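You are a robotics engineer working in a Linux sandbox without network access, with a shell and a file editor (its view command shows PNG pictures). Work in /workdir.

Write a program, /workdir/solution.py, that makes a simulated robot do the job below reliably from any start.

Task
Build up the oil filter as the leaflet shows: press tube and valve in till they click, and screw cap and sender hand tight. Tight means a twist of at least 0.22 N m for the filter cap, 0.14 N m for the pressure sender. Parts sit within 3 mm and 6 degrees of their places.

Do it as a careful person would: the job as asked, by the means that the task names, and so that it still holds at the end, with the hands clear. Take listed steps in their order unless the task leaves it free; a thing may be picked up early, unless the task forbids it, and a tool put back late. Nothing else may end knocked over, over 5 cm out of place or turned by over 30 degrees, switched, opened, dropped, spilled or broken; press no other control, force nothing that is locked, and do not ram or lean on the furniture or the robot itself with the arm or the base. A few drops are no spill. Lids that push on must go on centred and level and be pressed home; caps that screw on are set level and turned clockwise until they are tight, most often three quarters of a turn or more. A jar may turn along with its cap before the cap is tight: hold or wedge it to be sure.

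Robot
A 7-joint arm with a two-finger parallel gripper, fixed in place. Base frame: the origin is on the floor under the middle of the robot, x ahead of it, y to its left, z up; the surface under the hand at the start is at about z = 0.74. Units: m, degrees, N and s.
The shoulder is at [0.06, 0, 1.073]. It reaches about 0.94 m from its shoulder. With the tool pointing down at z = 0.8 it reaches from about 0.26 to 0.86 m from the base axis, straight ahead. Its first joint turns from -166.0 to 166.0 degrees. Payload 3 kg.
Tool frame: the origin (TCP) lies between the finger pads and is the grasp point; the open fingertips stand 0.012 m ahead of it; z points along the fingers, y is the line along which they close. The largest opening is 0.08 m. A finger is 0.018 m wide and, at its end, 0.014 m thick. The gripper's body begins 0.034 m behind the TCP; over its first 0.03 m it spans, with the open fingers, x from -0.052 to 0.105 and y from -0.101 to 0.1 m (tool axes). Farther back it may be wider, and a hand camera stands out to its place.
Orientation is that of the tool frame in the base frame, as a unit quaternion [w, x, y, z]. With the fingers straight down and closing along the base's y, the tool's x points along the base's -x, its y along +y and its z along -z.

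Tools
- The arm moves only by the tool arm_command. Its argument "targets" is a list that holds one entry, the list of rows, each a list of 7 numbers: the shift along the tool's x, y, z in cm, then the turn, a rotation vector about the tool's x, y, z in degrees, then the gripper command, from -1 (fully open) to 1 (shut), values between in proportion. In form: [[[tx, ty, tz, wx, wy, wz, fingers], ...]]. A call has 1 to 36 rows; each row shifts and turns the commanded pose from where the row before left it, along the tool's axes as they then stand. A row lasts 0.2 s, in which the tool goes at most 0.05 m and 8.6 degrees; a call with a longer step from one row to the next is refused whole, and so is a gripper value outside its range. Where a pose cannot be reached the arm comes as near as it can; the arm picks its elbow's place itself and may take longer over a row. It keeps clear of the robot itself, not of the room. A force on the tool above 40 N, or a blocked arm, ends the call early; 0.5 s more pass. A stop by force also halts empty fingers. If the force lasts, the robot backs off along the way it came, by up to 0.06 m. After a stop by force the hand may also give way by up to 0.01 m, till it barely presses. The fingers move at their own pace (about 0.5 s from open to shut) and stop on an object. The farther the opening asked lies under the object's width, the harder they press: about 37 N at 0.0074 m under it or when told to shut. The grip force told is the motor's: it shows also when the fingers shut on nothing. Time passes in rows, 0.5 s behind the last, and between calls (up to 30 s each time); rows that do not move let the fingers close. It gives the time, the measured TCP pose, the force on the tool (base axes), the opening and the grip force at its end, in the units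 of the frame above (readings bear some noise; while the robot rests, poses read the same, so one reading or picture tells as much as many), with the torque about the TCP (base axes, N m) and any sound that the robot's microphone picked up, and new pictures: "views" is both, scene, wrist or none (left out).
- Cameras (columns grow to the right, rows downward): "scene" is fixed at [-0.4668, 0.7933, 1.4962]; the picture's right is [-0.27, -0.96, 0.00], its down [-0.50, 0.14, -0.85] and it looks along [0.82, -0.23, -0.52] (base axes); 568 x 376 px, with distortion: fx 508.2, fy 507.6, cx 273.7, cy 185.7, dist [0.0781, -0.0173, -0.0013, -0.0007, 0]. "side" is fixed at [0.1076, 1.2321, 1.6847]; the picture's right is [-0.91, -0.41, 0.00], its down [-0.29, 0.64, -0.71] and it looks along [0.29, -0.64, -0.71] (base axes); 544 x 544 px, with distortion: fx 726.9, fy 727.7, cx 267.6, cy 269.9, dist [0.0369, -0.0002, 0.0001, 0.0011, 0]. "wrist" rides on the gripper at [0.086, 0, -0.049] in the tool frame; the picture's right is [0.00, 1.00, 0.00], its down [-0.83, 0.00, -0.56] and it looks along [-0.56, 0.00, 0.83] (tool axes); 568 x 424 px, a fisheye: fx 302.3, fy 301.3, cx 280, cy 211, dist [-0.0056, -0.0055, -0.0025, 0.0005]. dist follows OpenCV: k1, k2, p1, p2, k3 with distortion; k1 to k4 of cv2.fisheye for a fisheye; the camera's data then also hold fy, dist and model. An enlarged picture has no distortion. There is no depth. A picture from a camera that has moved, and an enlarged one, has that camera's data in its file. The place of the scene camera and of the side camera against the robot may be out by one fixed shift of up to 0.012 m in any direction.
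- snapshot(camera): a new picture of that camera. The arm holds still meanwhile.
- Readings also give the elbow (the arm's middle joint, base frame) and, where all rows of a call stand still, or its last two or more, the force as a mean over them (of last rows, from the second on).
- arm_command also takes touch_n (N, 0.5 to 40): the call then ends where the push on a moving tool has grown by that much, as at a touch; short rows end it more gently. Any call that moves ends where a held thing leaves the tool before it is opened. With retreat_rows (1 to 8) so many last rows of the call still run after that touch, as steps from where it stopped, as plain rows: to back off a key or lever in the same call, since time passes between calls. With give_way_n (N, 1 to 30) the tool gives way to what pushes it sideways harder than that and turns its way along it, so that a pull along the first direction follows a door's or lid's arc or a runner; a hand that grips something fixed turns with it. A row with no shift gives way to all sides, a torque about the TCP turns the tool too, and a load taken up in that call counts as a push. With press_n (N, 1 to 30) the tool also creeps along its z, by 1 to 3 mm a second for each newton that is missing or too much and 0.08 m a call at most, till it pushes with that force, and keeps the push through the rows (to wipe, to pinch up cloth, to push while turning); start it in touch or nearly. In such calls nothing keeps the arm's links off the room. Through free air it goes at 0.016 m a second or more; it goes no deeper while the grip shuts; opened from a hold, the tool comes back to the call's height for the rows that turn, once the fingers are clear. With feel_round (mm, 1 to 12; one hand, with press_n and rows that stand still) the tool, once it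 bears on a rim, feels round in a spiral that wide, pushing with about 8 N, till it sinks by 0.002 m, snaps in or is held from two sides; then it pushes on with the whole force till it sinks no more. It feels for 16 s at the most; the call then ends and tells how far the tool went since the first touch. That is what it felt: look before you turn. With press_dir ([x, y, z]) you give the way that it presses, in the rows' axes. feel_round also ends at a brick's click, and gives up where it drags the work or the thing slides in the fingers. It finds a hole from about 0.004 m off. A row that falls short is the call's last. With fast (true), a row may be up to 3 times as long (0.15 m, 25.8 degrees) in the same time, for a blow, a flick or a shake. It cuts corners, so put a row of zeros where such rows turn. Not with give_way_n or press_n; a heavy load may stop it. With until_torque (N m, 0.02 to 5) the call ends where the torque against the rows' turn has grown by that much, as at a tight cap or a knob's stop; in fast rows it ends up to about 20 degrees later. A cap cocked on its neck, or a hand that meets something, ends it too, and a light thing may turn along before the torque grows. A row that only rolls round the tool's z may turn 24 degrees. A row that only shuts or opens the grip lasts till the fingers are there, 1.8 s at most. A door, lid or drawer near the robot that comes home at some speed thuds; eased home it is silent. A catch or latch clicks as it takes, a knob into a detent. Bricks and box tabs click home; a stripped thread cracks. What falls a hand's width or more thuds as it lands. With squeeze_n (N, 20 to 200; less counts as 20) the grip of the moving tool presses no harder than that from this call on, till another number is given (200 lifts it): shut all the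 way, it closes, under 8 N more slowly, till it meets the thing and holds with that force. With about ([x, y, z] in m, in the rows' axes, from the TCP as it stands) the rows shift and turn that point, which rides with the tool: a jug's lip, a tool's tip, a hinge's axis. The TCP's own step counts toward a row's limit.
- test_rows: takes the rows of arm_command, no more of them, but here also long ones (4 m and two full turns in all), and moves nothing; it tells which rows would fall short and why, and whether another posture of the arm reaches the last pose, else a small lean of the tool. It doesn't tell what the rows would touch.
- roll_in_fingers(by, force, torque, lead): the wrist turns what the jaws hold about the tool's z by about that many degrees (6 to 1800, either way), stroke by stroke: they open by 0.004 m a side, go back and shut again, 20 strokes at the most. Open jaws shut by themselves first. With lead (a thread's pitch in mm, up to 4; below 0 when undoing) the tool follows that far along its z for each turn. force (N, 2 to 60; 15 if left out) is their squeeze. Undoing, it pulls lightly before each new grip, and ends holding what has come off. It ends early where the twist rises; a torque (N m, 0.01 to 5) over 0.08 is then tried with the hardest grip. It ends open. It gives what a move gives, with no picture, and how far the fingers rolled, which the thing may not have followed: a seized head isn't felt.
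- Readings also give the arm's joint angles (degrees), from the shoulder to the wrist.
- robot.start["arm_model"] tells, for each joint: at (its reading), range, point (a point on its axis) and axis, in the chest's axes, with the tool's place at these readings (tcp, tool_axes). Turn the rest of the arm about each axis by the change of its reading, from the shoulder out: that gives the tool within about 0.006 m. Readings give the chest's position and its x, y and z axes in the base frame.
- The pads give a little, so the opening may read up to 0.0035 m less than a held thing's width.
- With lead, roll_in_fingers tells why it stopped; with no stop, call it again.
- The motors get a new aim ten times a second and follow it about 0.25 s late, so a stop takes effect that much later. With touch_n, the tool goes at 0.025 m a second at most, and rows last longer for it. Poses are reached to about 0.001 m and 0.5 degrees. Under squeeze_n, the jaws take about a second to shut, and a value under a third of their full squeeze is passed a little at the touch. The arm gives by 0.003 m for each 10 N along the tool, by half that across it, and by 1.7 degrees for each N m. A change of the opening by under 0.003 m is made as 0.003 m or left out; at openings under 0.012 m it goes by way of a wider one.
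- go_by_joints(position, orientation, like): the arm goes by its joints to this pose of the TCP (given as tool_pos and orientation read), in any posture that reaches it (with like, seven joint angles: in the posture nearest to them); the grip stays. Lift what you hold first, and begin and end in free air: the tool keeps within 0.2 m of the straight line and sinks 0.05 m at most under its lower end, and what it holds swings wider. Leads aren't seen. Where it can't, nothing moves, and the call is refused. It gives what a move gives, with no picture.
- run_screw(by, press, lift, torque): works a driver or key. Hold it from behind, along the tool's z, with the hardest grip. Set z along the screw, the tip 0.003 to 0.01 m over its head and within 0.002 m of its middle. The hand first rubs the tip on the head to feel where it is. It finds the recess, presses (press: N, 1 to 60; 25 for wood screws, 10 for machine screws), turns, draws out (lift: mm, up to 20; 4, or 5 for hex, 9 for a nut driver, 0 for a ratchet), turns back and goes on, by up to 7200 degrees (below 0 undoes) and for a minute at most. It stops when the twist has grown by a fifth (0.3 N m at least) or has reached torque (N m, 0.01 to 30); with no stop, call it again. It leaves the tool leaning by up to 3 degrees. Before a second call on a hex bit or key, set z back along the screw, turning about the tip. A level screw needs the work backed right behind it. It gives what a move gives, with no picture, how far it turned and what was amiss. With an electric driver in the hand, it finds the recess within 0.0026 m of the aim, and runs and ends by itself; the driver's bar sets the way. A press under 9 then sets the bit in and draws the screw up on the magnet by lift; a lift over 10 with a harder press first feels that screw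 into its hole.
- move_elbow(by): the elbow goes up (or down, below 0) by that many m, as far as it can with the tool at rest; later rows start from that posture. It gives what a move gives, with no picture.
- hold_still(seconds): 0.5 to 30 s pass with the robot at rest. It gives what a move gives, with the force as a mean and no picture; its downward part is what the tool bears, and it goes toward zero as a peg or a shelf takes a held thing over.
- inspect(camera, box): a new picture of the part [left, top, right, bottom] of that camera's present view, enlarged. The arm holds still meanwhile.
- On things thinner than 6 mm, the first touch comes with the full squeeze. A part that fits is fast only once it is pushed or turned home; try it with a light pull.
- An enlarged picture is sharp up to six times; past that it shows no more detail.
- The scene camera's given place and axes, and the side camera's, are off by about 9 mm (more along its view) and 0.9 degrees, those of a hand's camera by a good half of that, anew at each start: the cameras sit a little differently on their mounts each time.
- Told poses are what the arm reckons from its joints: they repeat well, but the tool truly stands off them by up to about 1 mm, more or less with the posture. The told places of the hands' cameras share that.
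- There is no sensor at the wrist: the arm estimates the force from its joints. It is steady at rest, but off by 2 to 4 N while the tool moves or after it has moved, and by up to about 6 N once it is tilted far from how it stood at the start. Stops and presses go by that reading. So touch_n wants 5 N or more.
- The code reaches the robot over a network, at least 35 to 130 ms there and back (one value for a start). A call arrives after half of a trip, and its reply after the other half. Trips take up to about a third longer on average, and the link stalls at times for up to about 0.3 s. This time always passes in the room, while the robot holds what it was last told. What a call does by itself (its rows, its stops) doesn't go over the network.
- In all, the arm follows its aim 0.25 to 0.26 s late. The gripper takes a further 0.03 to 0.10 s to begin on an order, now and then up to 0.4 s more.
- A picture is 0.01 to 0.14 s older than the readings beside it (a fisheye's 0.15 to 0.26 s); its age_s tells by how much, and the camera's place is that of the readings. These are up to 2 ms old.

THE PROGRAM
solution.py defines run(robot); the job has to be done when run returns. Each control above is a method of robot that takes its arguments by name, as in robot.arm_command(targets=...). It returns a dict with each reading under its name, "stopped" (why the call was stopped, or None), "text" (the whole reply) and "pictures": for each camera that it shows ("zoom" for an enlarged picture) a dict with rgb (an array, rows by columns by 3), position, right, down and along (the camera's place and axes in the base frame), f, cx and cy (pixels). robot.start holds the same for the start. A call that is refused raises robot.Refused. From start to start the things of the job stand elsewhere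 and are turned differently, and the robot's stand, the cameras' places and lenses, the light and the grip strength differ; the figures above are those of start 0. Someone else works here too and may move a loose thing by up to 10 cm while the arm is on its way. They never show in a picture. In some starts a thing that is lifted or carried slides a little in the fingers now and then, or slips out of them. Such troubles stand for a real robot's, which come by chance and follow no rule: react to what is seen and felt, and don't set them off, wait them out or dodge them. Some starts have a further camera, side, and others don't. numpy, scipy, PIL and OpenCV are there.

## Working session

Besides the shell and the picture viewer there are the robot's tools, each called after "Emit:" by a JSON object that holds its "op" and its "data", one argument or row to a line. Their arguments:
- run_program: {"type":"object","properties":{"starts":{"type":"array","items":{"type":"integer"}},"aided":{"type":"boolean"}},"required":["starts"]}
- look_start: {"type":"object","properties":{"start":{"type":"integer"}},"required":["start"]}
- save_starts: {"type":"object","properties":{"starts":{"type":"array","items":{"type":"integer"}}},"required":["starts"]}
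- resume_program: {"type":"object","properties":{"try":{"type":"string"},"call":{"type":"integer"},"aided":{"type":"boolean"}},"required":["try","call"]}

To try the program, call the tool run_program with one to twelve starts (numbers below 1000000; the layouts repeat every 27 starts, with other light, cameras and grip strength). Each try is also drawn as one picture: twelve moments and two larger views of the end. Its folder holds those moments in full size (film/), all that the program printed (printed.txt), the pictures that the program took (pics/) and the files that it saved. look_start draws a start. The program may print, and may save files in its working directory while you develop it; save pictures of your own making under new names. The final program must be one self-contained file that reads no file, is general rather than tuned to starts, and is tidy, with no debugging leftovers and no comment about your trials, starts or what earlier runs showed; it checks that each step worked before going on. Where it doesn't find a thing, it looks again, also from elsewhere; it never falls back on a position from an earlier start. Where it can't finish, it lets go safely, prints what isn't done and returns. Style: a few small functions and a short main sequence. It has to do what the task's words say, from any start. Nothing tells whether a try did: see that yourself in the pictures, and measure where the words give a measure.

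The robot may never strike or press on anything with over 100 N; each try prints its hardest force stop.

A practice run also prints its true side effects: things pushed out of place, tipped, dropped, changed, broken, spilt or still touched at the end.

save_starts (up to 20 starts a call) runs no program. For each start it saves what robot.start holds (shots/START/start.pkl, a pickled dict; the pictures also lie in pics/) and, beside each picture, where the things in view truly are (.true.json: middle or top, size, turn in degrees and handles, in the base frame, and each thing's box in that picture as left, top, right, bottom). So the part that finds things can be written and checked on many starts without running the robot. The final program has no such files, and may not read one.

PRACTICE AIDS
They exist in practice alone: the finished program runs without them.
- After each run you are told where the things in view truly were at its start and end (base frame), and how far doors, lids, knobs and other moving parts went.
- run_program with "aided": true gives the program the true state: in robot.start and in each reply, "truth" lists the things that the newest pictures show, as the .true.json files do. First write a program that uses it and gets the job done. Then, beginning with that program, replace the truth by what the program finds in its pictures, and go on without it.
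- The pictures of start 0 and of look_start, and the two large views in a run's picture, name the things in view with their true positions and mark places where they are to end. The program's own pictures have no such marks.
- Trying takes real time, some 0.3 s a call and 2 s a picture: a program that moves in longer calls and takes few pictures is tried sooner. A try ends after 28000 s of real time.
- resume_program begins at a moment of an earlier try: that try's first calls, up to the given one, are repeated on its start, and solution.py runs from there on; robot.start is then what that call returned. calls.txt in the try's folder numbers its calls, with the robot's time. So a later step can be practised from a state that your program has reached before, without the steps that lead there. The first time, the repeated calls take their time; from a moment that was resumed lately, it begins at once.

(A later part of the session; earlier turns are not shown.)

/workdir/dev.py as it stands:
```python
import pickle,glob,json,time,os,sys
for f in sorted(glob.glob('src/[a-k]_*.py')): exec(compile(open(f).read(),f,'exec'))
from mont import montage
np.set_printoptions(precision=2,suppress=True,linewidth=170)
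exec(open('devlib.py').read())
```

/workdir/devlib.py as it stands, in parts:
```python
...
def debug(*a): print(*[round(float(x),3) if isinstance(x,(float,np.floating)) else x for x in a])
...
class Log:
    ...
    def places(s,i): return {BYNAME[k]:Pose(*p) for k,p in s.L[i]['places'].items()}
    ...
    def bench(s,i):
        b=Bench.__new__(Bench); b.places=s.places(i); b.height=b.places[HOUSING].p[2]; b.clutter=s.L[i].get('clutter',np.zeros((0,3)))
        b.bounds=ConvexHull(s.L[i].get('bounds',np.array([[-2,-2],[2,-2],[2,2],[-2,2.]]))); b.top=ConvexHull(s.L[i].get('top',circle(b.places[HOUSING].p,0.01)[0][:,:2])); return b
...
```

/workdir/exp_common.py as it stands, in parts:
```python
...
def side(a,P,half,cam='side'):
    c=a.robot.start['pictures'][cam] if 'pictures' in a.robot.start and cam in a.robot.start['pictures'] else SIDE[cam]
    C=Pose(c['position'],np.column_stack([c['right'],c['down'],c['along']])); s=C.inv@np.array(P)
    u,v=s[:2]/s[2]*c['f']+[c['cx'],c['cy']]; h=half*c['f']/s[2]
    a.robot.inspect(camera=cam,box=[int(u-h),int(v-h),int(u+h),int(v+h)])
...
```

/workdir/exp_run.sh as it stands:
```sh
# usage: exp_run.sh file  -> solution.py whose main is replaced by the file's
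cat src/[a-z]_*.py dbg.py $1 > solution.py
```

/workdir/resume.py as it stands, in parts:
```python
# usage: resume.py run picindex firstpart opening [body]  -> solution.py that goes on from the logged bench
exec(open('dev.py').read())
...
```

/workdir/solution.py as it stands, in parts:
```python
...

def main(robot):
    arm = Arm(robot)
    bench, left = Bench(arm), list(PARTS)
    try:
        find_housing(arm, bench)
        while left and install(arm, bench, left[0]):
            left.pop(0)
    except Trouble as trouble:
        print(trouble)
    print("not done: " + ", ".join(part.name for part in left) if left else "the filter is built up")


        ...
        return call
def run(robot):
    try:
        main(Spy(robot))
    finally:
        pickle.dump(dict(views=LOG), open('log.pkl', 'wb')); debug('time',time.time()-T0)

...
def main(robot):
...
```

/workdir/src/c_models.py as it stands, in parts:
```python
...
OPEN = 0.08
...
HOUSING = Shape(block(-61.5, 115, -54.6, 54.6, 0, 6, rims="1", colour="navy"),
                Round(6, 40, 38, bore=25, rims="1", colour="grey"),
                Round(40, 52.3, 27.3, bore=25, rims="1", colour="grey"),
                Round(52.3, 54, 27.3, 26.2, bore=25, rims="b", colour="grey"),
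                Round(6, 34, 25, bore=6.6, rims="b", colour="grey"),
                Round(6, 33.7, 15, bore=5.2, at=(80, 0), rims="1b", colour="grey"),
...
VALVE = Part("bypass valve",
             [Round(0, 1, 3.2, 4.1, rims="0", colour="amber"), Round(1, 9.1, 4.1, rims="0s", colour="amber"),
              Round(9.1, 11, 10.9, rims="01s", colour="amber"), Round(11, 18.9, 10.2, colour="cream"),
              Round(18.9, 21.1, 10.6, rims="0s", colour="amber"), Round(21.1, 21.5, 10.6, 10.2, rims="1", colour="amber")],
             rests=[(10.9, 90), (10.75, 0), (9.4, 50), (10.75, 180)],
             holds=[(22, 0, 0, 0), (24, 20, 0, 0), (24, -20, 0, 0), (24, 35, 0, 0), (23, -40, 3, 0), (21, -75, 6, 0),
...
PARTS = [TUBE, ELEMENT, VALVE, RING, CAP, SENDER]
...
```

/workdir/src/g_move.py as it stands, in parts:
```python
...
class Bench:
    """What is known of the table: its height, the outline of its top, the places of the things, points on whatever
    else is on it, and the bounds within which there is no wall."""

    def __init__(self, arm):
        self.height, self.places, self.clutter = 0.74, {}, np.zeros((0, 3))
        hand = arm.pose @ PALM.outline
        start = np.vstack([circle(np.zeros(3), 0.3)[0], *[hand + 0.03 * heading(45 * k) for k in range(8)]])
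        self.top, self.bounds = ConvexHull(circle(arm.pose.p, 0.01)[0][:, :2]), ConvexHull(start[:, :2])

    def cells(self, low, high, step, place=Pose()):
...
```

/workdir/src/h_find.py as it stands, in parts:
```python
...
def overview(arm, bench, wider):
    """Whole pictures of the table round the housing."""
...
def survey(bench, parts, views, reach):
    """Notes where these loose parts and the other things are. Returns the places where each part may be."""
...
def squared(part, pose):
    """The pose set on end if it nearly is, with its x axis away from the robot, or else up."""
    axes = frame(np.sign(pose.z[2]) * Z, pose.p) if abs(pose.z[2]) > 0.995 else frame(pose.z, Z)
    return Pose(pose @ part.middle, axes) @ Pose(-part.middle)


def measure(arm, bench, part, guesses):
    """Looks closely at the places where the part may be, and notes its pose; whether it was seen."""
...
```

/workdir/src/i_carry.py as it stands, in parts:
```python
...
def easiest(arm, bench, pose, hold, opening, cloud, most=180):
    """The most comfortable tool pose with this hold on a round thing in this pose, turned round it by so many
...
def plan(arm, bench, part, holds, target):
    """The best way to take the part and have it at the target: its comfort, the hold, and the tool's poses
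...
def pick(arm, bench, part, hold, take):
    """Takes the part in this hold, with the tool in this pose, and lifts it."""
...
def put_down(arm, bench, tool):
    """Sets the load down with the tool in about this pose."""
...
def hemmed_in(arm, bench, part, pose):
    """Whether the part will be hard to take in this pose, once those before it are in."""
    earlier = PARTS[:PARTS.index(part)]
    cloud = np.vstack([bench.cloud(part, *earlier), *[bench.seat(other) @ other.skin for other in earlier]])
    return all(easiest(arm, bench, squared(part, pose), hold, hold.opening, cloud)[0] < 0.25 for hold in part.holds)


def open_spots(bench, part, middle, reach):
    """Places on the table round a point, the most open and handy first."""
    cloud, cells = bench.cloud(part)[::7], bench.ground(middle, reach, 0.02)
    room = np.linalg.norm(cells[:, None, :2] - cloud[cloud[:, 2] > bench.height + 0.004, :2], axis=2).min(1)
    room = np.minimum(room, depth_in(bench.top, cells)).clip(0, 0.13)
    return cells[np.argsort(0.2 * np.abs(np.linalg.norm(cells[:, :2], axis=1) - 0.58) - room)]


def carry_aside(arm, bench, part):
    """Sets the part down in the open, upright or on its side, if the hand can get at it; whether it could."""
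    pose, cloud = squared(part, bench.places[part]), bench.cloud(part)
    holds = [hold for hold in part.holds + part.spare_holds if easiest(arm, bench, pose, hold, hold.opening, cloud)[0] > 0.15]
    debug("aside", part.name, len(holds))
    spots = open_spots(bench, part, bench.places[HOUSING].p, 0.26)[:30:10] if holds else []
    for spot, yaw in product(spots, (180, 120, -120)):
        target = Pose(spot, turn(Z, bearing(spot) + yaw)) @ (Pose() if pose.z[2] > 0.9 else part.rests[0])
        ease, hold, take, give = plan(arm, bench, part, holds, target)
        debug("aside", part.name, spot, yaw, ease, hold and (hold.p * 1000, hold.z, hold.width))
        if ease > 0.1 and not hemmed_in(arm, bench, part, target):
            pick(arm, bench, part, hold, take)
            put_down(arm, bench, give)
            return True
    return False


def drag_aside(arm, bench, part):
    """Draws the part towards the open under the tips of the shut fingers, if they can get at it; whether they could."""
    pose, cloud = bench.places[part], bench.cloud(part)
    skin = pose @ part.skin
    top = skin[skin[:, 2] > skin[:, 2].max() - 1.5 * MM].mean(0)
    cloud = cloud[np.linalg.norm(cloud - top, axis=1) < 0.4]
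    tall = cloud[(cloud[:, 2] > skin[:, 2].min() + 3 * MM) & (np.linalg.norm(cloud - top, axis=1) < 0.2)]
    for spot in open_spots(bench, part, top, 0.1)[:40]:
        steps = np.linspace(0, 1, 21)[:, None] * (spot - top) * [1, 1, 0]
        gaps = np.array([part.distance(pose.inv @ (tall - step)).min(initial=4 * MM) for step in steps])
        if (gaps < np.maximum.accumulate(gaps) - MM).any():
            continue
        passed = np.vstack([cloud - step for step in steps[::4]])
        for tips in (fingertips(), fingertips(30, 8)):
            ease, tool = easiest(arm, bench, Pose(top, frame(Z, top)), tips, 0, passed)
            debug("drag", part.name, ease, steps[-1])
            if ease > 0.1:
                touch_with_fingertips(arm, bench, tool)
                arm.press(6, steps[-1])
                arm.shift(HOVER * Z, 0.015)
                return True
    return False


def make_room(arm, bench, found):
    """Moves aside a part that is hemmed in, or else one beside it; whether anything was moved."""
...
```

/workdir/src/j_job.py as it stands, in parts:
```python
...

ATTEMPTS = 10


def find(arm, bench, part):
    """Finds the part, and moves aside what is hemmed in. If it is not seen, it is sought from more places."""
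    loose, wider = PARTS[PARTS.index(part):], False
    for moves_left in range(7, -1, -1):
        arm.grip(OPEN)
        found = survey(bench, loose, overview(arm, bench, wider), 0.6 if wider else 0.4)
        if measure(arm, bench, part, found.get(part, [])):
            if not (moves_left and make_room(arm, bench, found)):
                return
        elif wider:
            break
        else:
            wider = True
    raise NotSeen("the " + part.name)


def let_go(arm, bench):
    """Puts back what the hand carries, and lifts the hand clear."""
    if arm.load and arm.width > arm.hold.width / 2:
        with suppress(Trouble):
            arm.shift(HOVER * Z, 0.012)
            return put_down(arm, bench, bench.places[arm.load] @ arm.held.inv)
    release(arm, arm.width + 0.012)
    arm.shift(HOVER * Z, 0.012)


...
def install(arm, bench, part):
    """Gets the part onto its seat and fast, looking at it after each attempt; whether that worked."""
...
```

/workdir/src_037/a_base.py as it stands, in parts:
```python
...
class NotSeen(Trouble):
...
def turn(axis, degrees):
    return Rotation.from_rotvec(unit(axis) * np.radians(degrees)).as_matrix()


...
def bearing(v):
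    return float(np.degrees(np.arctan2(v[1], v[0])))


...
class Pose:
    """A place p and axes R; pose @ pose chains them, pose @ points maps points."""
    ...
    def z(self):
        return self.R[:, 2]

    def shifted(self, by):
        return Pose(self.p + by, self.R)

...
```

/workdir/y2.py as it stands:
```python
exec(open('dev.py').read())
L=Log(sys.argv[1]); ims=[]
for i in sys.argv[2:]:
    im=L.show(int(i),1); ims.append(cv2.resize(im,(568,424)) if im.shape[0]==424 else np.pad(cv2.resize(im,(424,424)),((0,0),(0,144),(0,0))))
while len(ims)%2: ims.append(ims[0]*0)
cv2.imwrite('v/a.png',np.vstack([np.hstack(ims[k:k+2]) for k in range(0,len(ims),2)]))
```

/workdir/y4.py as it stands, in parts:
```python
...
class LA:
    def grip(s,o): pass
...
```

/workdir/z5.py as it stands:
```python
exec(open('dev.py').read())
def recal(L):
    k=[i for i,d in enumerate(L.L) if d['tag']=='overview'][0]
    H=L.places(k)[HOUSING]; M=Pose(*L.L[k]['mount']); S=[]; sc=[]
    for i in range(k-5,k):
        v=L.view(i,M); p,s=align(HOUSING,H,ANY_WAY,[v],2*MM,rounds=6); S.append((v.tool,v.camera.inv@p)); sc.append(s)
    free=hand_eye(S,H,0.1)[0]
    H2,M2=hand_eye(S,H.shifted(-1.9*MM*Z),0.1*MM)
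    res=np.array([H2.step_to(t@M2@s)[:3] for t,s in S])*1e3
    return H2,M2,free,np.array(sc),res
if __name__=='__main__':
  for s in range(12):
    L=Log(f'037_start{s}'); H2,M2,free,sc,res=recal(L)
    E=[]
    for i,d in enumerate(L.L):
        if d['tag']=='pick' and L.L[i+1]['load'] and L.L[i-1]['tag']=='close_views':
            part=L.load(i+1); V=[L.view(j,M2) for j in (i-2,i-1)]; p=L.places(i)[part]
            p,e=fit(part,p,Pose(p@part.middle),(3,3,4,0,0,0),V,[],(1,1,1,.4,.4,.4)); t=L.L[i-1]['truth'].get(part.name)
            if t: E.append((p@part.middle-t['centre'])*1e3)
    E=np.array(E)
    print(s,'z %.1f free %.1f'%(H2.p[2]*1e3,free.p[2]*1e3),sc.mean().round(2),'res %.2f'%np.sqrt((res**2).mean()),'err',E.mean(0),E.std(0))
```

```bash
cd /workdir && python - <<'E'
p='src/i_carry.py'; s=open(p).read()
old=s[s.index('def carry_aside'):s.index('def drag_aside')]
new='''def carry_aside(arm, bench, part):
    """Sets the part down in the open, upright or on its side, if the hand can get at it; whether it could.
    One that stands on its head is tipped till it falls on its side."""
    pose, cloud = squared(part, bench.places[part]), bench.cloud(part)
    holds = [hold for hold in part.holds + part.spare_holds if easiest(arm, bench, pose, hold, hold.opening, cloud)[0] > 0.15]
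    rest = tipped = Pose() if pose.z[2] > 0.9 else part.rests[0]
    if pose.z[2] < -0.9:
        tipped = Pose(R=turn(Y, 25)) @ rest
        tipped = tipped.shifted(-(tipped @ part.outline)[:, 2].min() * Z)
    debug("aside", part.name, len(holds))
    spots = open_spots(bench, part, bench.places[HOUSING].p, 0.26)[:30:10] if holds else []
    for spot, yaw in product(spots, (180, 120, -120, 0)):
        place = Pose(spot, turn(Z, bearing(spot) + yaw))
        ease, hold, take, give = plan(arm, bench, part, holds, place @ tipped)
        debug("aside", part.name, spot, yaw, ease, hold and (hold.p * 1000, hold.z, hold.width))
        if ease > 0.1 and not hemmed_in(arm, bench, part, place @ rest):
            pick(arm, bench, part, hold, take)
            put_down(arm, bench, give)
            return True
    return False


'''
s=s.replace(old,new); open(p,'w').write(s)
p='src/j_job.py'; s=open(p).read()
old=s[s.index('def find('):s.index('def let_go')]
new='''def find(arm, bench, part):
    """Finds the part, and moves aside what is hemmed in. If it is not seen, it is sought from more places."""
    loose, wider = PARTS[PARTS.index(part):], False
    while True:
        arm.grip(OPEN)
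        found = survey(bench, loose, overview(arm, bench, wider), 0.6 if wider else 0.4)
        if not measure(arm, bench, part, found.get(part, [])):
            if wider:
                raise NotSeen("the " + part.name)
            wider = True
        elif bench.moves < MOVES_ASIDE and make_room(arm, bench, found):
            bench.moves += 1
        else:
            return


'''
s=s.replace(old,new).replace("ATTEMPTS = 10\n","ATTEMPTS, MOVES_ASIDE = 10, 14\n"); open(p,'w').write(s)
p='src/g_move.py'; s=open(p).read()
s=s.replace('''    else is on it, and the bounds within which there is no wall."""''','''    else is on it, the bounds within which there is no wall, and how often a part has been moved aside."""''')
s=s.replace("self.height, self.places, self.clutter = 0.74, {}, np.zeros((0, 3))","self.height, self.places, self.clutter, self.moves = 0.74, {}, np.zeros((0, 3)), 0")
open(p,'w').write(s)
E
grep -c "^aside.* 0\.[1-9]\|^aside.* 1\.0\|^drag.* 0\.[1-9]\|^drag.* 1\.0" runs/04[23]_*/debug.txt | tr '\n' ' '
cat > /tmp/body.py <<'E'
    global ATTEMPTS, MOVES_ASIDE
    ATTEMPTS, MOVES_ASIDE = 3, 3
    print(install(arm, bench, VALVE))
E
python resume.py 043_start60 76 2 0.08 /tmp/body.py
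```

```text
runs/042_start13/debug.txt:0 runs/042_start15/debug.txt:1 runs/042_start28/debug.txt:1 runs/042_start34/debug.txt:0 runs/042_start41/debug.txt:1 runs/042_start45/debug.txt:2 runs/042_start46/debug.txt:8 runs/042_start49/debug.txt:2 runs/042_start52/debug.txt:7 runs/042_start59/debug.txt:1 runs/042_start60/debug.txt:22 runs/042_start62/debug.txt:3 runs/043_start16/debug.txt:1 runs/043_start17/debug.txt:0 runs/043_start20/debug.txt:0 runs/043_start21/debug.txt:0 runs/043_start23/debug.txt:0 runs/043_start24/debug.txt:1 runs/043_start26/debug.txt:1 runs/043_start34/debug.txt:2 runs/043_start60/debug.txt:4 runs/043_start62/debug.txt:1 runs/043_start79/debug.txt:4 runs/043_start87/debug.txt:7 
```

Emit:
{"op": "resume_program", "data": {
  "try": "043_start60",
  "call": 252,
  "aided": true
}}

```text
start 60: the program ran to its end; ended at 1052 s after 134 calls; force stops 0; side effects: none; picture: runs/045_start60/film.png
truly, at the start (base frame, m): filter element middle [0.28, 0.53, 0.771], turned 56.0 degrees; sealing ring middle [0.569, 0.373, 0.766], turned -41.0 degrees; centre tube middle [0.616, 0.463, 0.783], turned -41.0 degrees; bypass valve middle [0.461, 0.581, 0.757], turned 163.0 degrees; filter cap middle [0.383, 0.75, 0.773], turned -109.0 degrees; pressure sender middle [0.429, 0.534, 0.757], turned -145.0 degrees
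truly, at the end (base frame, m): filter element middle [0.406, 0.598, 0.807], turned 49.0 degrees; sealing ring middle [0.569, 0.373, 0.766], turned -41.0 degrees; centre tube middle [0.406, 0.598, 0.803], turned -23.0 degrees; bypass valve middle [0.157, 0.528, 0.751], turned 90.0 degrees; filter cap middle [0.383, 0.75, 0.773], turned -109.0 degrees; pressure sender middle [0.365, 0.378, 0.751], turned 127.0 degrees; parts board middle [0.595, 0.403, 0.752], turned -41.0 degrees; leaflet middle [0.664, 0.752, 0.873], turned -36.0 degrees; slim relay middle [0.123, 0.822, 0.763], turned -45.0 degrees; cube relay middle [0.163, 0.862, 0.763], turned -45.0 degrees; fuse puller middle [0.203, 0.902, 0.765], turned -45.0 degrees; relay carrier middle [0.145, 0.88, 0.748], turned -45.0 degrees; cube relay middle [0.087, 0.859, 0.763], turned -45.0 degrees; slim relay middle [0.126, 0.899, 0.763], turned -45.0 degrees
bypass valve: it is no longer where it was
bypass valve: the arm was stopped on its way: the held thing left the tool; the commanded pose is now the measured one
bypass valve: it slipped out of the fingers
False
```

```bash
cd /workdir; cut -c1-200 runs/045_start60/debug.txt | grep -v "^survey \(filter\|seal\|press\)\|^board"
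```

```text
===== bypass valve set_in None t 713.497
  [pic 0 overview]  [pic 1 overview]  [pic 2 overview]  [pic 3 overview]survey filter cap (1.47, 90, array([383., 750., 771.])) (1.29, 90, array([391., 772., 771.]))
survey bypass valve (1.4, 0, array([223., 588., 749.])) (1.14, 90, array([225., 584., 749.]))
  [pic 4 close_views]  [pic 5 close_views]measure bypass valve (1.86, 180) (1.75, 180) (1.45, 8) [220.64 588.16 748.94] ERR [-1.4  0.2 -2.1] tilt 180.0/180
  [pic 6 close_views]  [pic 7 close_views]measure bypass valve (1.87, 180) (1.74, 180) (1.49, 3) [220.87 588.37 748.94] ERR [-1.1  0.4 -2.1] tilt 180.0/180
aside bypass valve 11
aside bypass valve [0.17 0.56 0.74] 180 0.563 (array([3.27, 0.  , 2.9 ]), array([-0.38,  0.  ,  0.92]), np.float64(0.02178974562514701))
  [pic 8 pick]hover 0.0 [ 0.54 -0.1   0.  ] ERR [-8.6 52.3 -2.1] tilt 180.0/180
TROUBLE it is no longer where it was None
  [pic 9 close_views]  [pic 10 close_views]seat bypass valve 0.496 0.077 [-0.19  1.62 -1.64] 0.226 ERR [175.2  63.   87.3] tilt 0.2/180 -60.42
===== bypass valve set_in None t 859.567
  [pic 11 overview]  [pic 12 overview]  [pic 13 overview]  [pic 14 overview]survey filter cap (1.51, 90, array([383., 750., 771.])) (1.35, 90, array([390., 772., 771.]))
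survey bypass valve (1.41, 0, array([230., 536., 749.])) (1.2, 90, array([234., 535., 749.]))
  [pic 15 close_views]  [pic 16 close_views]measure bypass valve (1.61, 180) (1.58, 179) (1.35, 9) [229.45 535.61 748.94] ERR [-0.6 -0.4 -2.1] tilt 180.0/180
  [pic 17 close_views]  [pic 18 close_views]measure bypass valve (1.73, 180) (1.69, 179) (1.39, 5) [229.71 535.88 748.94] ERR [-0.3 -0.1 -2.1] tilt 180.0/180
aside bypass valve 11
aside bypass valve [0.17 0.56 0.74] 180 0.563 (array([3.27, 0.  , 2.9 ]), array([-0.38,  0.  ,  0.92]), np.float64(0.02178974562514701))
  [pic 19 pick]hover 0.974 [-1.27  0.87  0.  ] ERR [-1.6  0.8 -2.1] tilt 180.0/180
grip 0.021 0.022 [-0.02 -0.04  0.2 ] [-1.   0.8  0.8]
  STOP the held thing left the tool; the commanded pose is now the measured one t 867.4 [-2.1  1.3  0.6]
TROUBLE the arm was stopped on its way: the held thing left the tool; the commanded pose is now the measured one the held thing left the tool; the commanded pose is now the measured one
  [pic 20 close_views]  [pic 21 close_views]seat bypass valve 0.52 0.079 [-0.74  0.58 -1.03] 0.318 ERR [138.7  37.9  87.9] tilt 0.3/90 18.733
===== bypass valve set_in None t 1029.24
  [pic 22 overview]  [pic 23 overview]  [pic 24 overview]  [pic 25 overview]survey filter cap (1.52, 90, array([383., 750., 771.])) (1.36, 91, array([391., 772., 771.]))
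survey bypass valve (1.3, 90, array([267., 560., 749.])) (1.22, 91, array([267., 560., 749.]))
  [pic 26 close_views]  [pic 27 close_views]measure bypass valve (1.46, 90) (1.31, 90) (1.1, 90) [265.33 559.37 749.09] ERR [-0.7 -0.6 -1.9] tilt 90.0/90
  [pic 28 close_views]  [pic 29 close_views]measure bypass valve (1.41, 90) (1.35, 90) (1.19, 50) [265.1  559.89 749.09] ERR [-0.9 -0.1 -1.9] tilt 90.0/90
aside bypass valve 23
aside bypass valve [0.17 0.56 0.74] 180 1.0 (array([ 5.02,  0.  , 15.05]), array([-1.,  0., -0.]), np.float64(0.02178974562514701))
  [pic 30 pick]hover 0.973 [-0.73 -1.3   0.  ] ERR [-1.6 -1.4 -1.9] tilt 90.0/90
grip 0.021 0.022 [-0.19  0.27  0.2 ] [0.6 0.5 1.2]
  [pic 31 overview]  [pic 32 overview]  [pic 33 overview]  [pic 34 overview]survey filter cap (1.54, 90, array([383., 750., 771.])) (1.36, 90, array([390., 772., 771.]))
survey bypass valve (1.19, 90, array([169., 556., 749.])) (1.06, 90, array([167., 553., 749.]))
  [pic 35 close_views]  [pic 36 close_views]measure bypass valve (1.46, 90) (1.46, 90) (1.17, 50) [166.1 557.4 749.1] ERR [-1.9 -0.6 -1.9] tilt 90.0/90
plan 0.814 (74, 15, -14, 75)
  [pic 37 pick]hover 0.933 [0.31 0.04 0.  ] ERR [-1.6 -0.6 -1.9] tilt 90.0/90
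grip 0.021 0.022 [-0.17  0.34 -0.6 ] [0.2 0.8 0. ]
  HEARD thud t 1034.0
  STOP stopped in row 2: the held thing left the tool; the commanded pose is now the measured one t 1034.0 [ 0.8  0.4 -0.1]
TROUBLE it slipped out of the fingers None
  [pic 38 close_views]  [pic 39 close_views]seat bypass valve 0.493 0.017 [-0.02  0.11  1.6 ] 25.668 ERR [248.4  69.5  90.5] tilt 25.7/180 -116.79
time 1317.031
```

View /workdir/runs/045_start60/film.png

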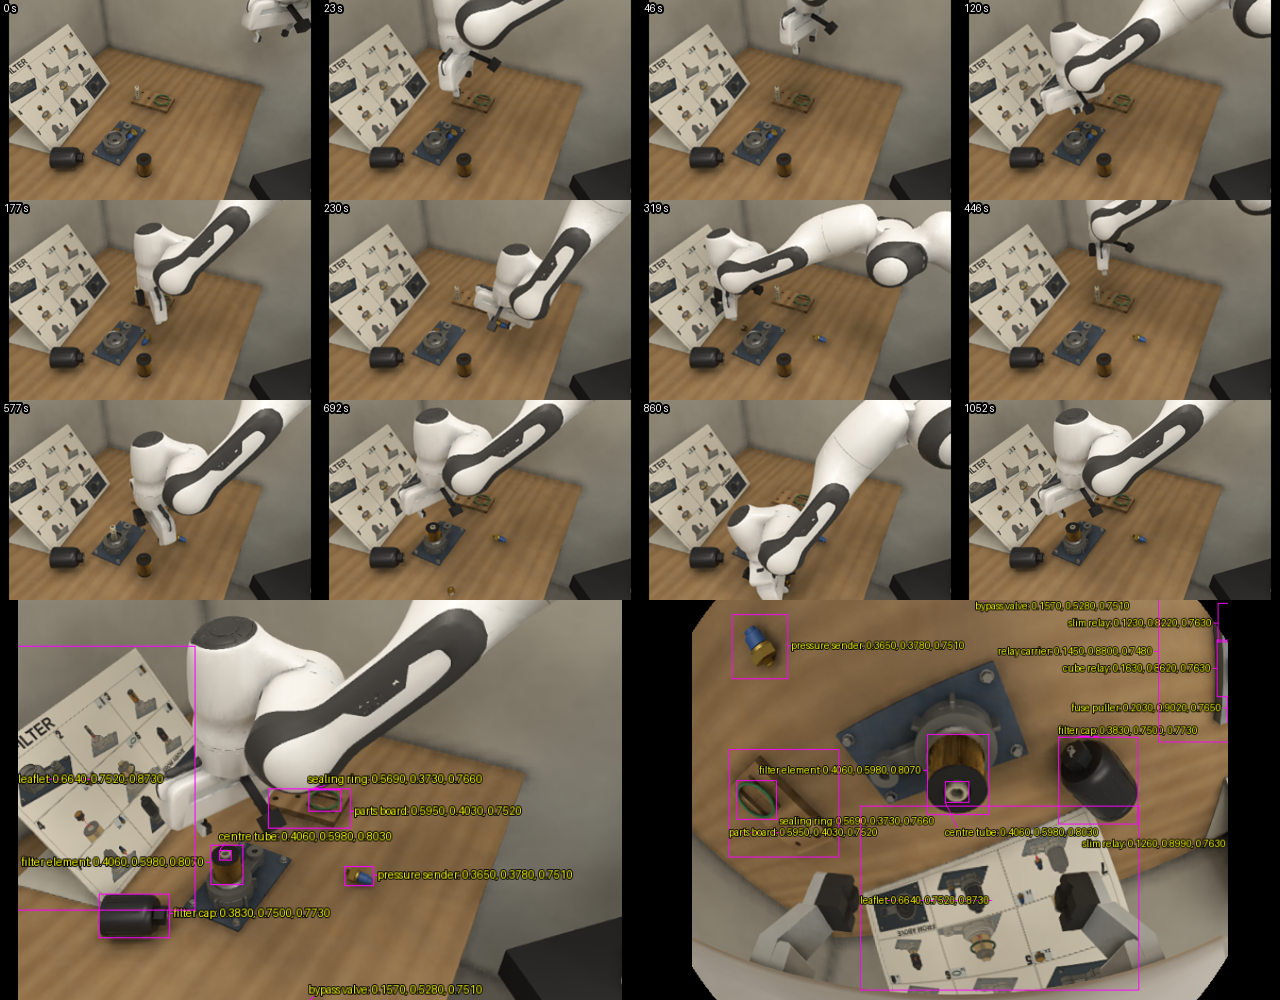

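```bash
cd /workdir && for f in runs/03[7-9]_*/debug.txt runs/04[0-35]_*/debug.txt; do awk -v f=$f '/^=====/{part=$2" "$3} /^plan/{pl=$0} /^aside.*array/{pl="aside "$3" "substr($0,index($0,"array"),60)} /^grip/{g=$0; n++} /HEARD thud/{th=1} /held thing left/ && /STOP/{split(f,a,"/"); print a[2], part, "|", pl, "|", substr($0,8,18), "thud="th; th=0} /^=====/{th=0}' $f; done | cut -c1-170; echo; for r in 037 038 039 040 041 042 043; do echo $r $(cat runs/${r}_*/debug.txt 2>/dev/null | grep -c "^grip"); done
```

```text
037_start10 centre tube |  | the held thing lef thud=0
037_start10 centre tube |  | the held thing lef thud=0
037_start4 filter cap | plan 0.621 (81.17039773652228, 19.990038536597527, -21.41779620872226, 70.0) | stopped in row 5:  thud=0
037_start4 pressure sender | plan 0.656 (21.758213912129918, 18.35580098353159, -48.85933331582396, 78.0) | stopped in row 4:  thud=0
037_start9 filter element | plan 0.91 (57.922039365104645, 0.0, 48.01553738757591, 0.0) | stopped in row 5:  thud=0
042_start52 centre tube | aside sender array([ 8.5,  0. , 24.5]), array([-1.,  0., -0.]), np.float6 | stopped in row 5:  thud=0
042_start52 centre tube | aside sender array([ 8.5,  0. , 34.3]), array([-1.,  0., -0.]), np.float6 | stopped in row 5:  thud=0
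042_start52 pressure sender | plan 0.731 (50, 18, -91, 78) | stopped in row 5:  thud=0
042_start60 centre tube | plan 1.0 (37, 0, 56, 0) | the held thing lef thud=0
042_start60 filter element | plan 1.0 (62, 0, 56, 0) | stopped in row 5:  thud=0
042_start60 bypass valve | aside sender array([ 7.5,  0. , 37.5]), array([-0.98,  0.  , -0.21]), np. | stopped in row 5:  thud=0
043_start24 filter element | plan 1.0 (58, 0, 48, 0) | stopped in row 4:  thud=0
043_start24 filter element | plan 1.0 (58, 0, 48, 0) | the held thing lef thud=0
043_start60 bypass valve | plan 0.814 (76, 15, -14, 75) | the held thing lef thud=0
045_start60 bypass valve | aside valve array([3.27, 0.  , 2.9 ]), array([-0.38,  0.  ,  0.92]), np. | the held thing lef thud=0
045_start60 bypass valve | plan 0.814 (74, 15, -14, 75) | stopped in row 2:  thud=1

037 90
038 0
039 0
040 0
041 41
042 105
043 84
```

```bash
cd /workdir && python y2.py 045_start60 19 30 37 && tail -22 runs/045_start60/calls.txt | head -12
```

```text
365 1021.3 s go_by_joints
366 1021.4 s inspect
367 1023.1 s arm_command
368 1026.0 s arm_command
369 1027.6 s arm_command
370 1029.3 s arm_command
371 1030.5 s arm_command
372 1032.1 s arm_command
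373 1034.0 s arm_command
374 1034.8 s arm_command
375 1036.6 s go_by_joints
376 1038.5 s go_by_joints
```

View /workdir/v/a.png

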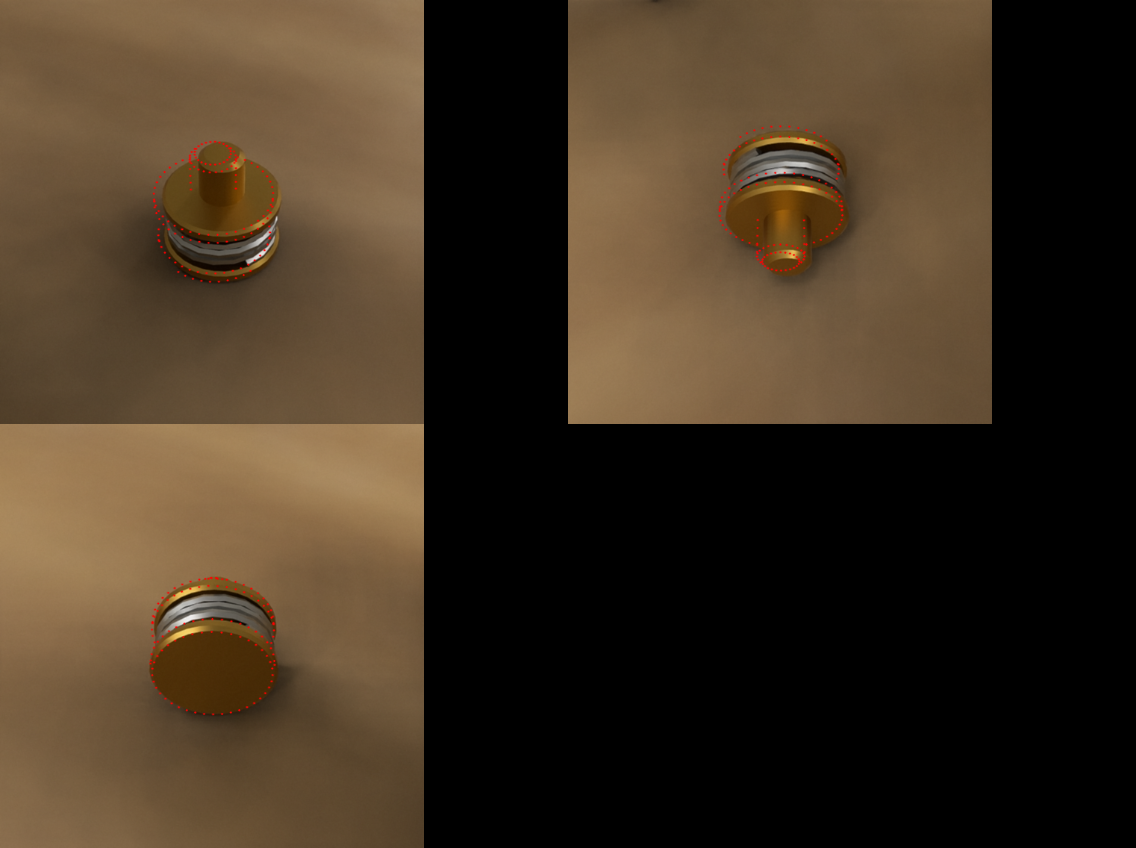

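```bash
cd /workdir && tail -2 runs/045_start60/calls.txt && cat > /tmp/body.py <<'E'
    global ATTEMPTS, MOVES_ASIDE
    ATTEMPTS, MOVES_ASIDE = 4, 4
    print(install(arm, bench, VALVE))
E
python resume.py 045_start60 39 2 0.08 /tmp/body.py
```

```text
385 1052.2 s go_by_joints
386 1052.3 s inspect
```

Emit:
{"op": "resume_program", "data": {
  "try": "045_start60",
  "call": 386,
  "aided": true
}}

```text
start 60: the program ran to its end; ended at 1158 s after 46 calls; force stops 0; side effects: none; picture: runs/046_start60/film.png
truly, at the start (base frame, m): filter element middle [0.28, 0.53, 0.771], turned 56.0 degrees; sealing ring middle [0.569, 0.373, 0.766], turned -41.0 degrees; centre tube middle [0.616, 0.463, 0.783], turned -41.0 degrees; bypass valve middle [0.461, 0.581, 0.757], turned 163.0 degrees; filter cap middle [0.383, 0.75, 0.773], turned -109.0 degrees; pressure sender middle [0.429, 0.534, 0.757], turned -145.0 degrees
truly, at the end (base frame, m): filter element middle [0.406, 0.598, 0.807], turned 49.0 degrees; sealing ring middle [0.569, 0.373, 0.766], turned -41.0 degrees; centre tube middle [0.406, 0.598, 0.803], turned -23.0 degrees; bypass valve middle [0.406, 0.598, 0.842], turned -47.0 degrees; filter cap middle [0.383, 0.75, 0.773], turned -109.0 degrees; pressure sender middle [0.365, 0.378, 0.751], turned 127.0 degrees; parts board middle [0.595, 0.403, 0.752], turned -41.0 degrees; leaflet middle [0.664, 0.752, 0.873], turned -36.0 degrees; slim relay middle [0.123, 0.822, 0.763], turned -45.0 degrees; cube relay middle [0.163, 0.862, 0.763], turned -45.0 degrees; fuse puller middle [0.203, 0.902, 0.765], turned -45.0 degrees; relay carrier middle [0.145, 0.88, 0.748], turned -45.0 degrees; cube relay middle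 [0.087, 0.859, 0.763], turned -45.0 degrees; slim relay middle [0.126, 0.899, 0.763], turned -45.0 degrees
True
```

```bash
cd /workdir; cut -c1-200 runs/046_start60/debug.txt | grep -v "^survey \(filter\|seal\|press\)\|^board"
```

```text
===== bypass valve set_in None t 337.132
  [pic 0 overview]  [pic 1 overview]  [pic 2 overview]  [pic 3 overview]survey filter cap (1.51, 90, array([383., 750., 771.])) (1.34, 90, array([390., 771., 771.]))
survey bypass valve (1.35, 90, array([193., 639., 749.])) (1.21, 90, array([192., 646., 749.]))
  [pic 4 close_views]  [pic 5 close_views]measure bypass valve (1.39, 90) (1.29, 50) (1.28, 90) [191.17 640.34 749.09] ERR [ 0.2 -0.7 -1.9] tilt 90.0/90
plan 0.814 (-105, 15, -14, 75)
  [pic 6 pick]hover 0.95 [-2.13  0.98  0.  ] ERR [-2.   0.3 -1.9] tilt 90.0/90
grip 0.021 0.022 [-0.37 -0.02  0.02] [-0.2  1.5  1.1]
  [pic 7 see_load]load 0.891 [0.89 0.81] tool mm [ 0.93 -1.83  0.97] deg 1.973 housing 0.758 [ 0.14 -0.82] ERR [-2.7 -1.1 -1.9] tilt 2.1/1
  [pic 8 see_load]load 0.937 [0.94 0.86] tool mm [ 0.37 -0.04 -0.55] deg 0.734 housing 0.852 [-0.25 -0.95] ERR [-1.6 -1.6 -1. ] tilt 0.8/2
  [pic 9 see_load]load 0.914 [0.91 0.83] tool mm [ 0.02 -0.03 -0.01] deg 0.163 housing 0.831 [-0.88 -1.06] ERR [-2.6 -1.4 -0.6] tilt 0.2/2
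lowered 92.988 [-0.2  0.4  2.5] False
 press 12 [-1.9 -3.4 12.8] [410.9 596.4 850.7] False
  HEARD snap t 1143.6
 press 18 [-2.7 -3.9 16.1] [411.  596.4 849.8] True
released [-0.9  0.5  0.1] [-0.2 -0.2  1.2]
  [pic 10 close_views]  [pic 11 close_views]seat bypass valve 0.841 0.744 [-0.71  0.21  1.36] 1.244 ERR [-1.3 -0.4 -0.7] tilt 1.2/0 -156.643
done [0.9  1.58]
time 522.402
```

```bash
cd /workdir && grep -n "measure filter element\|hover.*tilt\|^=====" runs/043_start24/debug.txt runs/042_start60/debug.txt runs/037_start9/debug.txt | grep "element" | cut -c1-210; grep -h "measure filter element" runs/04[123]_*/debug.txt | grep -o "tilt .*" | sort | uniq -c
```

```text
runs/043_start24/debug.txt:34:===== filter element set_in None t 372.566
runs/043_start24/debug.txt:41:  [pic 23 close_views]  [pic 24 close_views]measure filter element (1.62, 0) (1.55, 0) (0.55, 90) [289.68 466.02 771.4 ] ERR [0.7 0.  0.4] tilt 0.0/0
runs/043_start24/debug.txt:48:===== filter element set_in None t 613.431
runs/043_start24/debug.txt:55:  [pic 32 close_views]  [pic 33 close_views]measure filter element (1.6, 0) (1.54, 0) (0.58, 90) [290.7  466.44 771.4 ] ERR [ 0.7 -0.6  0.4] tilt 0.0/0
runs/043_start24/debug.txt:62:===== filter element set_in None t 767.306
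runs/043_start24/debug.txt:69:  [pic 41 close_views]  [pic 42 close_views]measure filter element (1.82, 90) (1.79, 90) (1.72, 90) [319.22 311.16 763.25] ERR [0.2 0.2 0.3] tilt 89.9/90
runs/043_start24/debug.txt:80:  [pic 48 close_views]  [pic 49 close_views]measure filter element (1.72, 90) (1.71, 90) (1.62, 90) [203.57 569.66 763.22] ERR [ 0.6 -0.3  0.2] tilt 90.0/90
runs/042_start60/debug.txt:147:===== filter element set_in None t 1241.277
runs/042_start60/debug.txt:156:measure filter element (1.56, 0) (0.65, 90) [278.56 530.15 769.3 ] ERR [-1.4  0.1 -1.7] tilt 0.0/0
runs/042_start60/debug.txt:163:===== filter element set_in None t 1337.692
runs/042_start60/debug.txt:173:measure filter element (1.45, 0) (0.49, 90) (0.48, 90) [277.18 525.41 769.3 ] ERR [ 0.2 -0.6 -1.7] tilt 0.0/0
runs/037_start9/debug.txt:34:===== filter element None False t 332.807
runs/037_start9/debug.txt:51:  [pic 26 close_views]  [pic 27 close_views]measure filter element (0.73, 0.98, 0) (0.37, 0.19, 90) [384.82 613.97 773.23] ERR [-0.2 -0.   2.2] tilt 0.3/0
runs/037_start9/debug.txt:58:===== filter element None False t 751.036
runs/037_start9/debug.txt:70:===== filter element None False t 901.439
runs/037_start9/debug.txt:77:  [pic 45 close_views]  [pic 46 close_views]measure filter element (0.72, 0.97, 0) (0.37, 0.25, 91) (0.37, 0.19, 90) [383.33 614.82 772.53] ERR [ 0.3 -0.2  1.5] tilt 0.3/0
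     35 tilt 0.0/0
      1 tilt 0.4/0
      1 tilt 0.5/0
      1 tilt 0.7/0
      1 tilt 89.9/90
      1 tilt 90.0/90
```

```bash
cd /workdir && sed -n 69,92p runs/043_start24/debug.txt | cut -c1-200 | grep -v "^survey\|^board"; python y2.py 043_start24 41 42 48 49
```

```text
  [pic 41 close_views]  [pic 42 close_views]measure filter element (1.82, 90) (1.79, 90) (1.72, 90) [319.22 311.16 763.25] ERR [0.2 0.2 0.3] tilt 89.9/90
aside filter element 30
aside filter element [0.2  0.57 0.74] 180 1.0 (array([ 5. ,  0. , 43.4]), array([-1.,  0., -0.]), np.float64(0.044795983382641895))
  [pic 43 pick]hover 0.976 [-0.25 -0.11  0.  ] ERR [-0.   0.   0.3] tilt 89.9/90
grip 0.044 0.045 [ 0.41 -0.21  0.33] [1.2 0.5 0.5]
  [pic 44 overview]  [pic 45 overview]  [pic 46 overview]  [pic 47 overview]survey filter cap (1.56, 90, array([489., 621., 773.])) (1.56, 90, array([489., 621., 773.]))
  [pic 48 close_views]  [pic 49 close_views]measure filter element (1.72, 90) (1.71, 90) (1.62, 90) [203.57 569.66 763.22] ERR [ 0.6 -0.3  0.2] tilt 90.0/90
plan 0.739 (71, 20, 168, 70)
  [pic 50 pick]hover 0.975 [ 0.58 -0.19  0.  ] ERR [ 1.1 -0.5  0.2] tilt 90.0/90
grip 0.044 0.045 [0.   0.21 0.27] [0.4 1.1 0.8]
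  [pic 51 see_load]load 0.785 [0.79 0.71] tool mm [ 0.18 -0.95 -3.49] deg 4.098 housing 0.738 [-0.22  0.37] ERR [-0.9  1.4  2. ] tilt 4.3/0
  [pic 52 see_load]load 0.755 [0.75 0.67] tool mm [-0.08  0.12 -1.5 ] deg 1.435 housing 0.784 [0.1  0.79] ERR [-1.7  1.5  2.1] tilt 1.2/4
  [pic 53 see_load]load 0.842 [0.7  0.62 0.84] tool mm [0.62 0.04 6.57] deg 6.128 housing 0.643 [0.27 0.74] ERR [1.  0.6 1.1] tilt 6.3/6
lowered 36.39 [ 2.3 -0.7  0. ] False
released [ 2.4 -0.7 -0.3] [0. 0. 0.]
  [pic 54 close_views]  [pic 55 close_views]seat filter element 0.941 0.551 [-0.42  0.05 -0.05] 0.442 ERR [ 0.2 -0.2  0.3] tilt 0.4/0 -91.299
done [0.51 0.12]
===== bypass valve set_in None t 1205.316
  [pic 56 overview]  [pic 57 overview]  [pic 58 overview]  [pic 59 overview]survey filter cap (1.53, 90, array([489., 621., 773.])) (1.52, 90, array([489., 621., 773.]))
```

View /workdir/v/a.png

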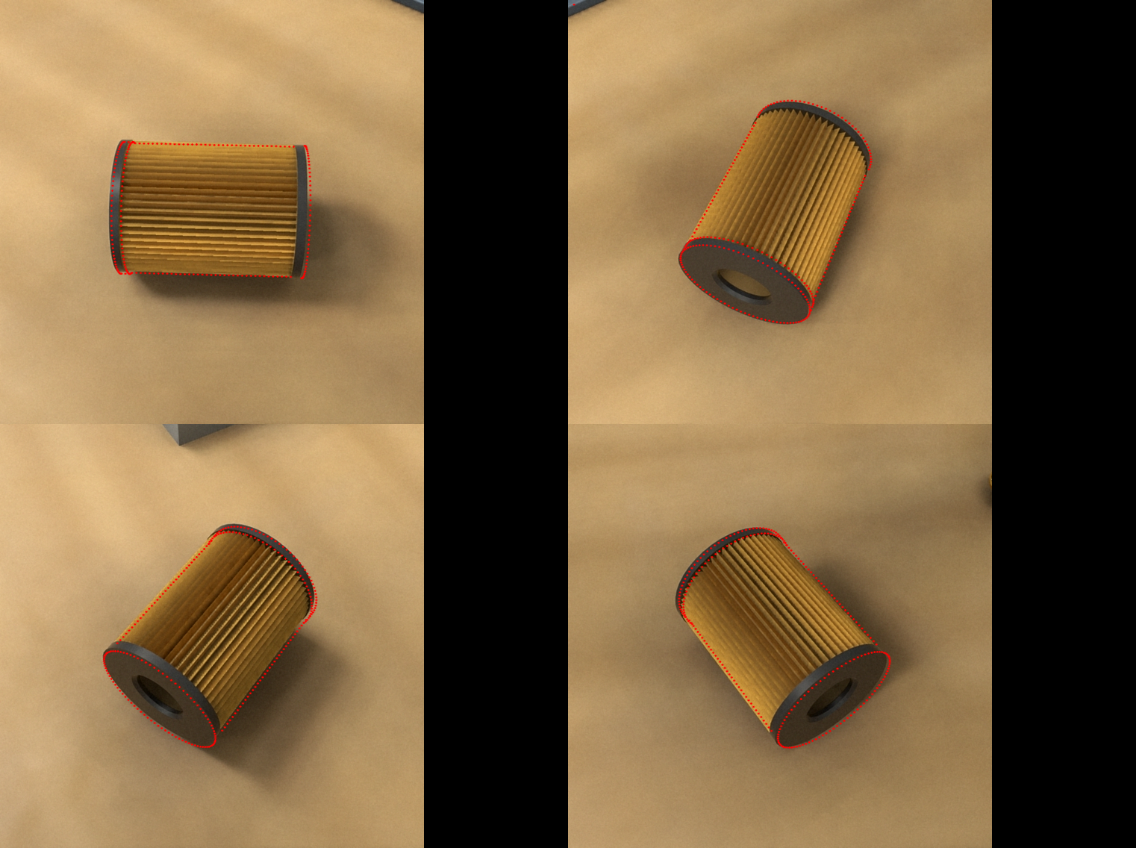

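```bash
cd /workdir && cat > final.py <<'E'
# builds the tidy solution.py from src
import glob,re,ast,sys
s=''.join(open(f).read() for f in sorted(glob.glob('src/[a-z]_*.py')))
s=re.sub(r'\n *if tight:\n *debug\(.*','',s)
s=re.sub(r'\n *debug\(.*','',s).replace('def main(robot)','def run(robot)')
open('solution.py','w').write(s)
t=ast.parse(s)
loads={n.id for n in ast.walk(t) if isinstance(n,ast.Name) and isinstance(n.ctx,ast.Load)}
attrs={n.attr for n in ast.walk(t) if isinstance(n,ast.Attribute) and isinstance(n.ctx,ast.Load)}
for n in ast.walk(t):
    if isinstance(n,(ast.FunctionDef,ast.ClassDef)) and n.name not in loads|attrs and not n.name.startswith('__'): print('unused def',n.name)
    if isinstance(n,ast.alias) and (n.asname or n.name) not in loads: print('unused import',n.name)
    if isinstance(n,ast.Attribute) and isinstance(n.ctx,ast.Store) and n.attr not in attrs: print('unused attr',n.attr)
    if isinstance(n,ast.FunctionDef):
        l={m.id for m in ast.walk(n) if isinstance(m,ast.Name) and isinstance(m.ctx,ast.Load)}
        st={m.id for m in ast.walk(n) if isinstance(m,ast.Name) and isinstance(m.ctx,ast.Store)}|{a.arg for a in n.args.args}
        for v in st-l-{'_','self'}: print('unused var',n.name,v)
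for n in t.body:
    if isinstance(n,ast.Assign):
        for m in ast.walk(n):
            if isinstance(m,ast.Name) and isinstance(m.ctx,ast.Store) and m.id not in loads: print('unused global',m.id)
import builtins
defined={n.id for n in ast.walk(t) if isinstance(n,ast.Name) and isinstance(n.ctx,ast.Store)}|{n.name for n in ast.walk(t) if isinstance(n,(ast.FunctionDef,ast.ClassDef,ast.ExceptHandler))}|{n.arg for n in ast.walk(t) if isinstance(n,ast.arg)}|{n.asname or n.name for n in ast.walk(t) if isinstance(n,ast.alias)}
print('undefined',loads-defined-set(dir(builtins)))
for i,l in enumerate(s.split('\n')):
    if len(l)>120: print(i+1,len(l),l.strip()[:70])
print(len(s.split('\n')),'lines')
E
python final.py; head -12 src/a_base.py
```

```text
unused def angle_between
unused var edges eye
undefined set()
326 122 self.holds = [Hold(self, Pose(np.array([x, y, height]) * MM, hand_axes
361 124 [Round(0, 3, 22.8, bore=10, rims="0", colour="black"), Round(3, 59, 22
369 123 Round(18.9, 21.1, 10.6, rims="0s", colour="amber"), Round(21.1, 21.5, 
379 126 [Round(0, 8.5, 33.2, bore=28, rims="01s", colour="black"), Round(8.5, 
388 124 Round(41.6, 43, 9.45, 8, rims="1", colour="blue"), Round(43, 49, 6.45,
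394 124 PALM = Shape(block(-19, 19, -101, 101, -45, -34), block(-24, 24, -101,
486 121 across = np.dstack([(dx * dx).sum(2), (dx * dy).sum(2), (dy * dy).sum(
594 124 counts = np.unique((counts[:, None] + stride * lattice(-spans, spans +
732 126 self.follow([self.aim.shifted(step) for step in steps], press_n=force,
781 127 self.top, self.bounds = (ConvexHull(np.vstack([hull.points[hull.vertic
1130 122 searches += [(seat @ Pose(0.035 * Z, turn(heading(way), 33)), (4, 4, 2
1132 126 pose, edges, colours = max(((pose, edges, likeness(part, pose, np.zero
1207 128 seen, edges = fit(part, guess, pads, (slide, across, slide, sway * (pa
1214 121 there, shown = align(HOUSING, housing, ANY_WAY[:2] / 10, [view], MM, [
1259 126 holds = [hold for hold in part.holds + part.spare_holds if easiest(arm
1304 127 and any(np.linalg.norm(places[part].p - places[other].p) < 0.04 + part
1372 132 clings = likeness(RING, pose, lattice([-0.003] * 3, [0.004] * 3, 0.003
1447 121 free = [comfort(arm, bench, bench.seat(part) @ Pose(R=turn(Z, yaw)) @ 
1458 121 """Turns on by small steps; whether the twist grew enough, or the stal
1573 lines
from collections import namedtuple
from contextlib import suppress
from functools import cached_property, lru_cache
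from itertools import product
from operator import itemgetter

import cv2
import numpy as np
from scipy import ndimage
from scipy.optimize import least_squares
from scipy.spatial import ConvexHull
from scipy.spatial.transform import Rotation
```

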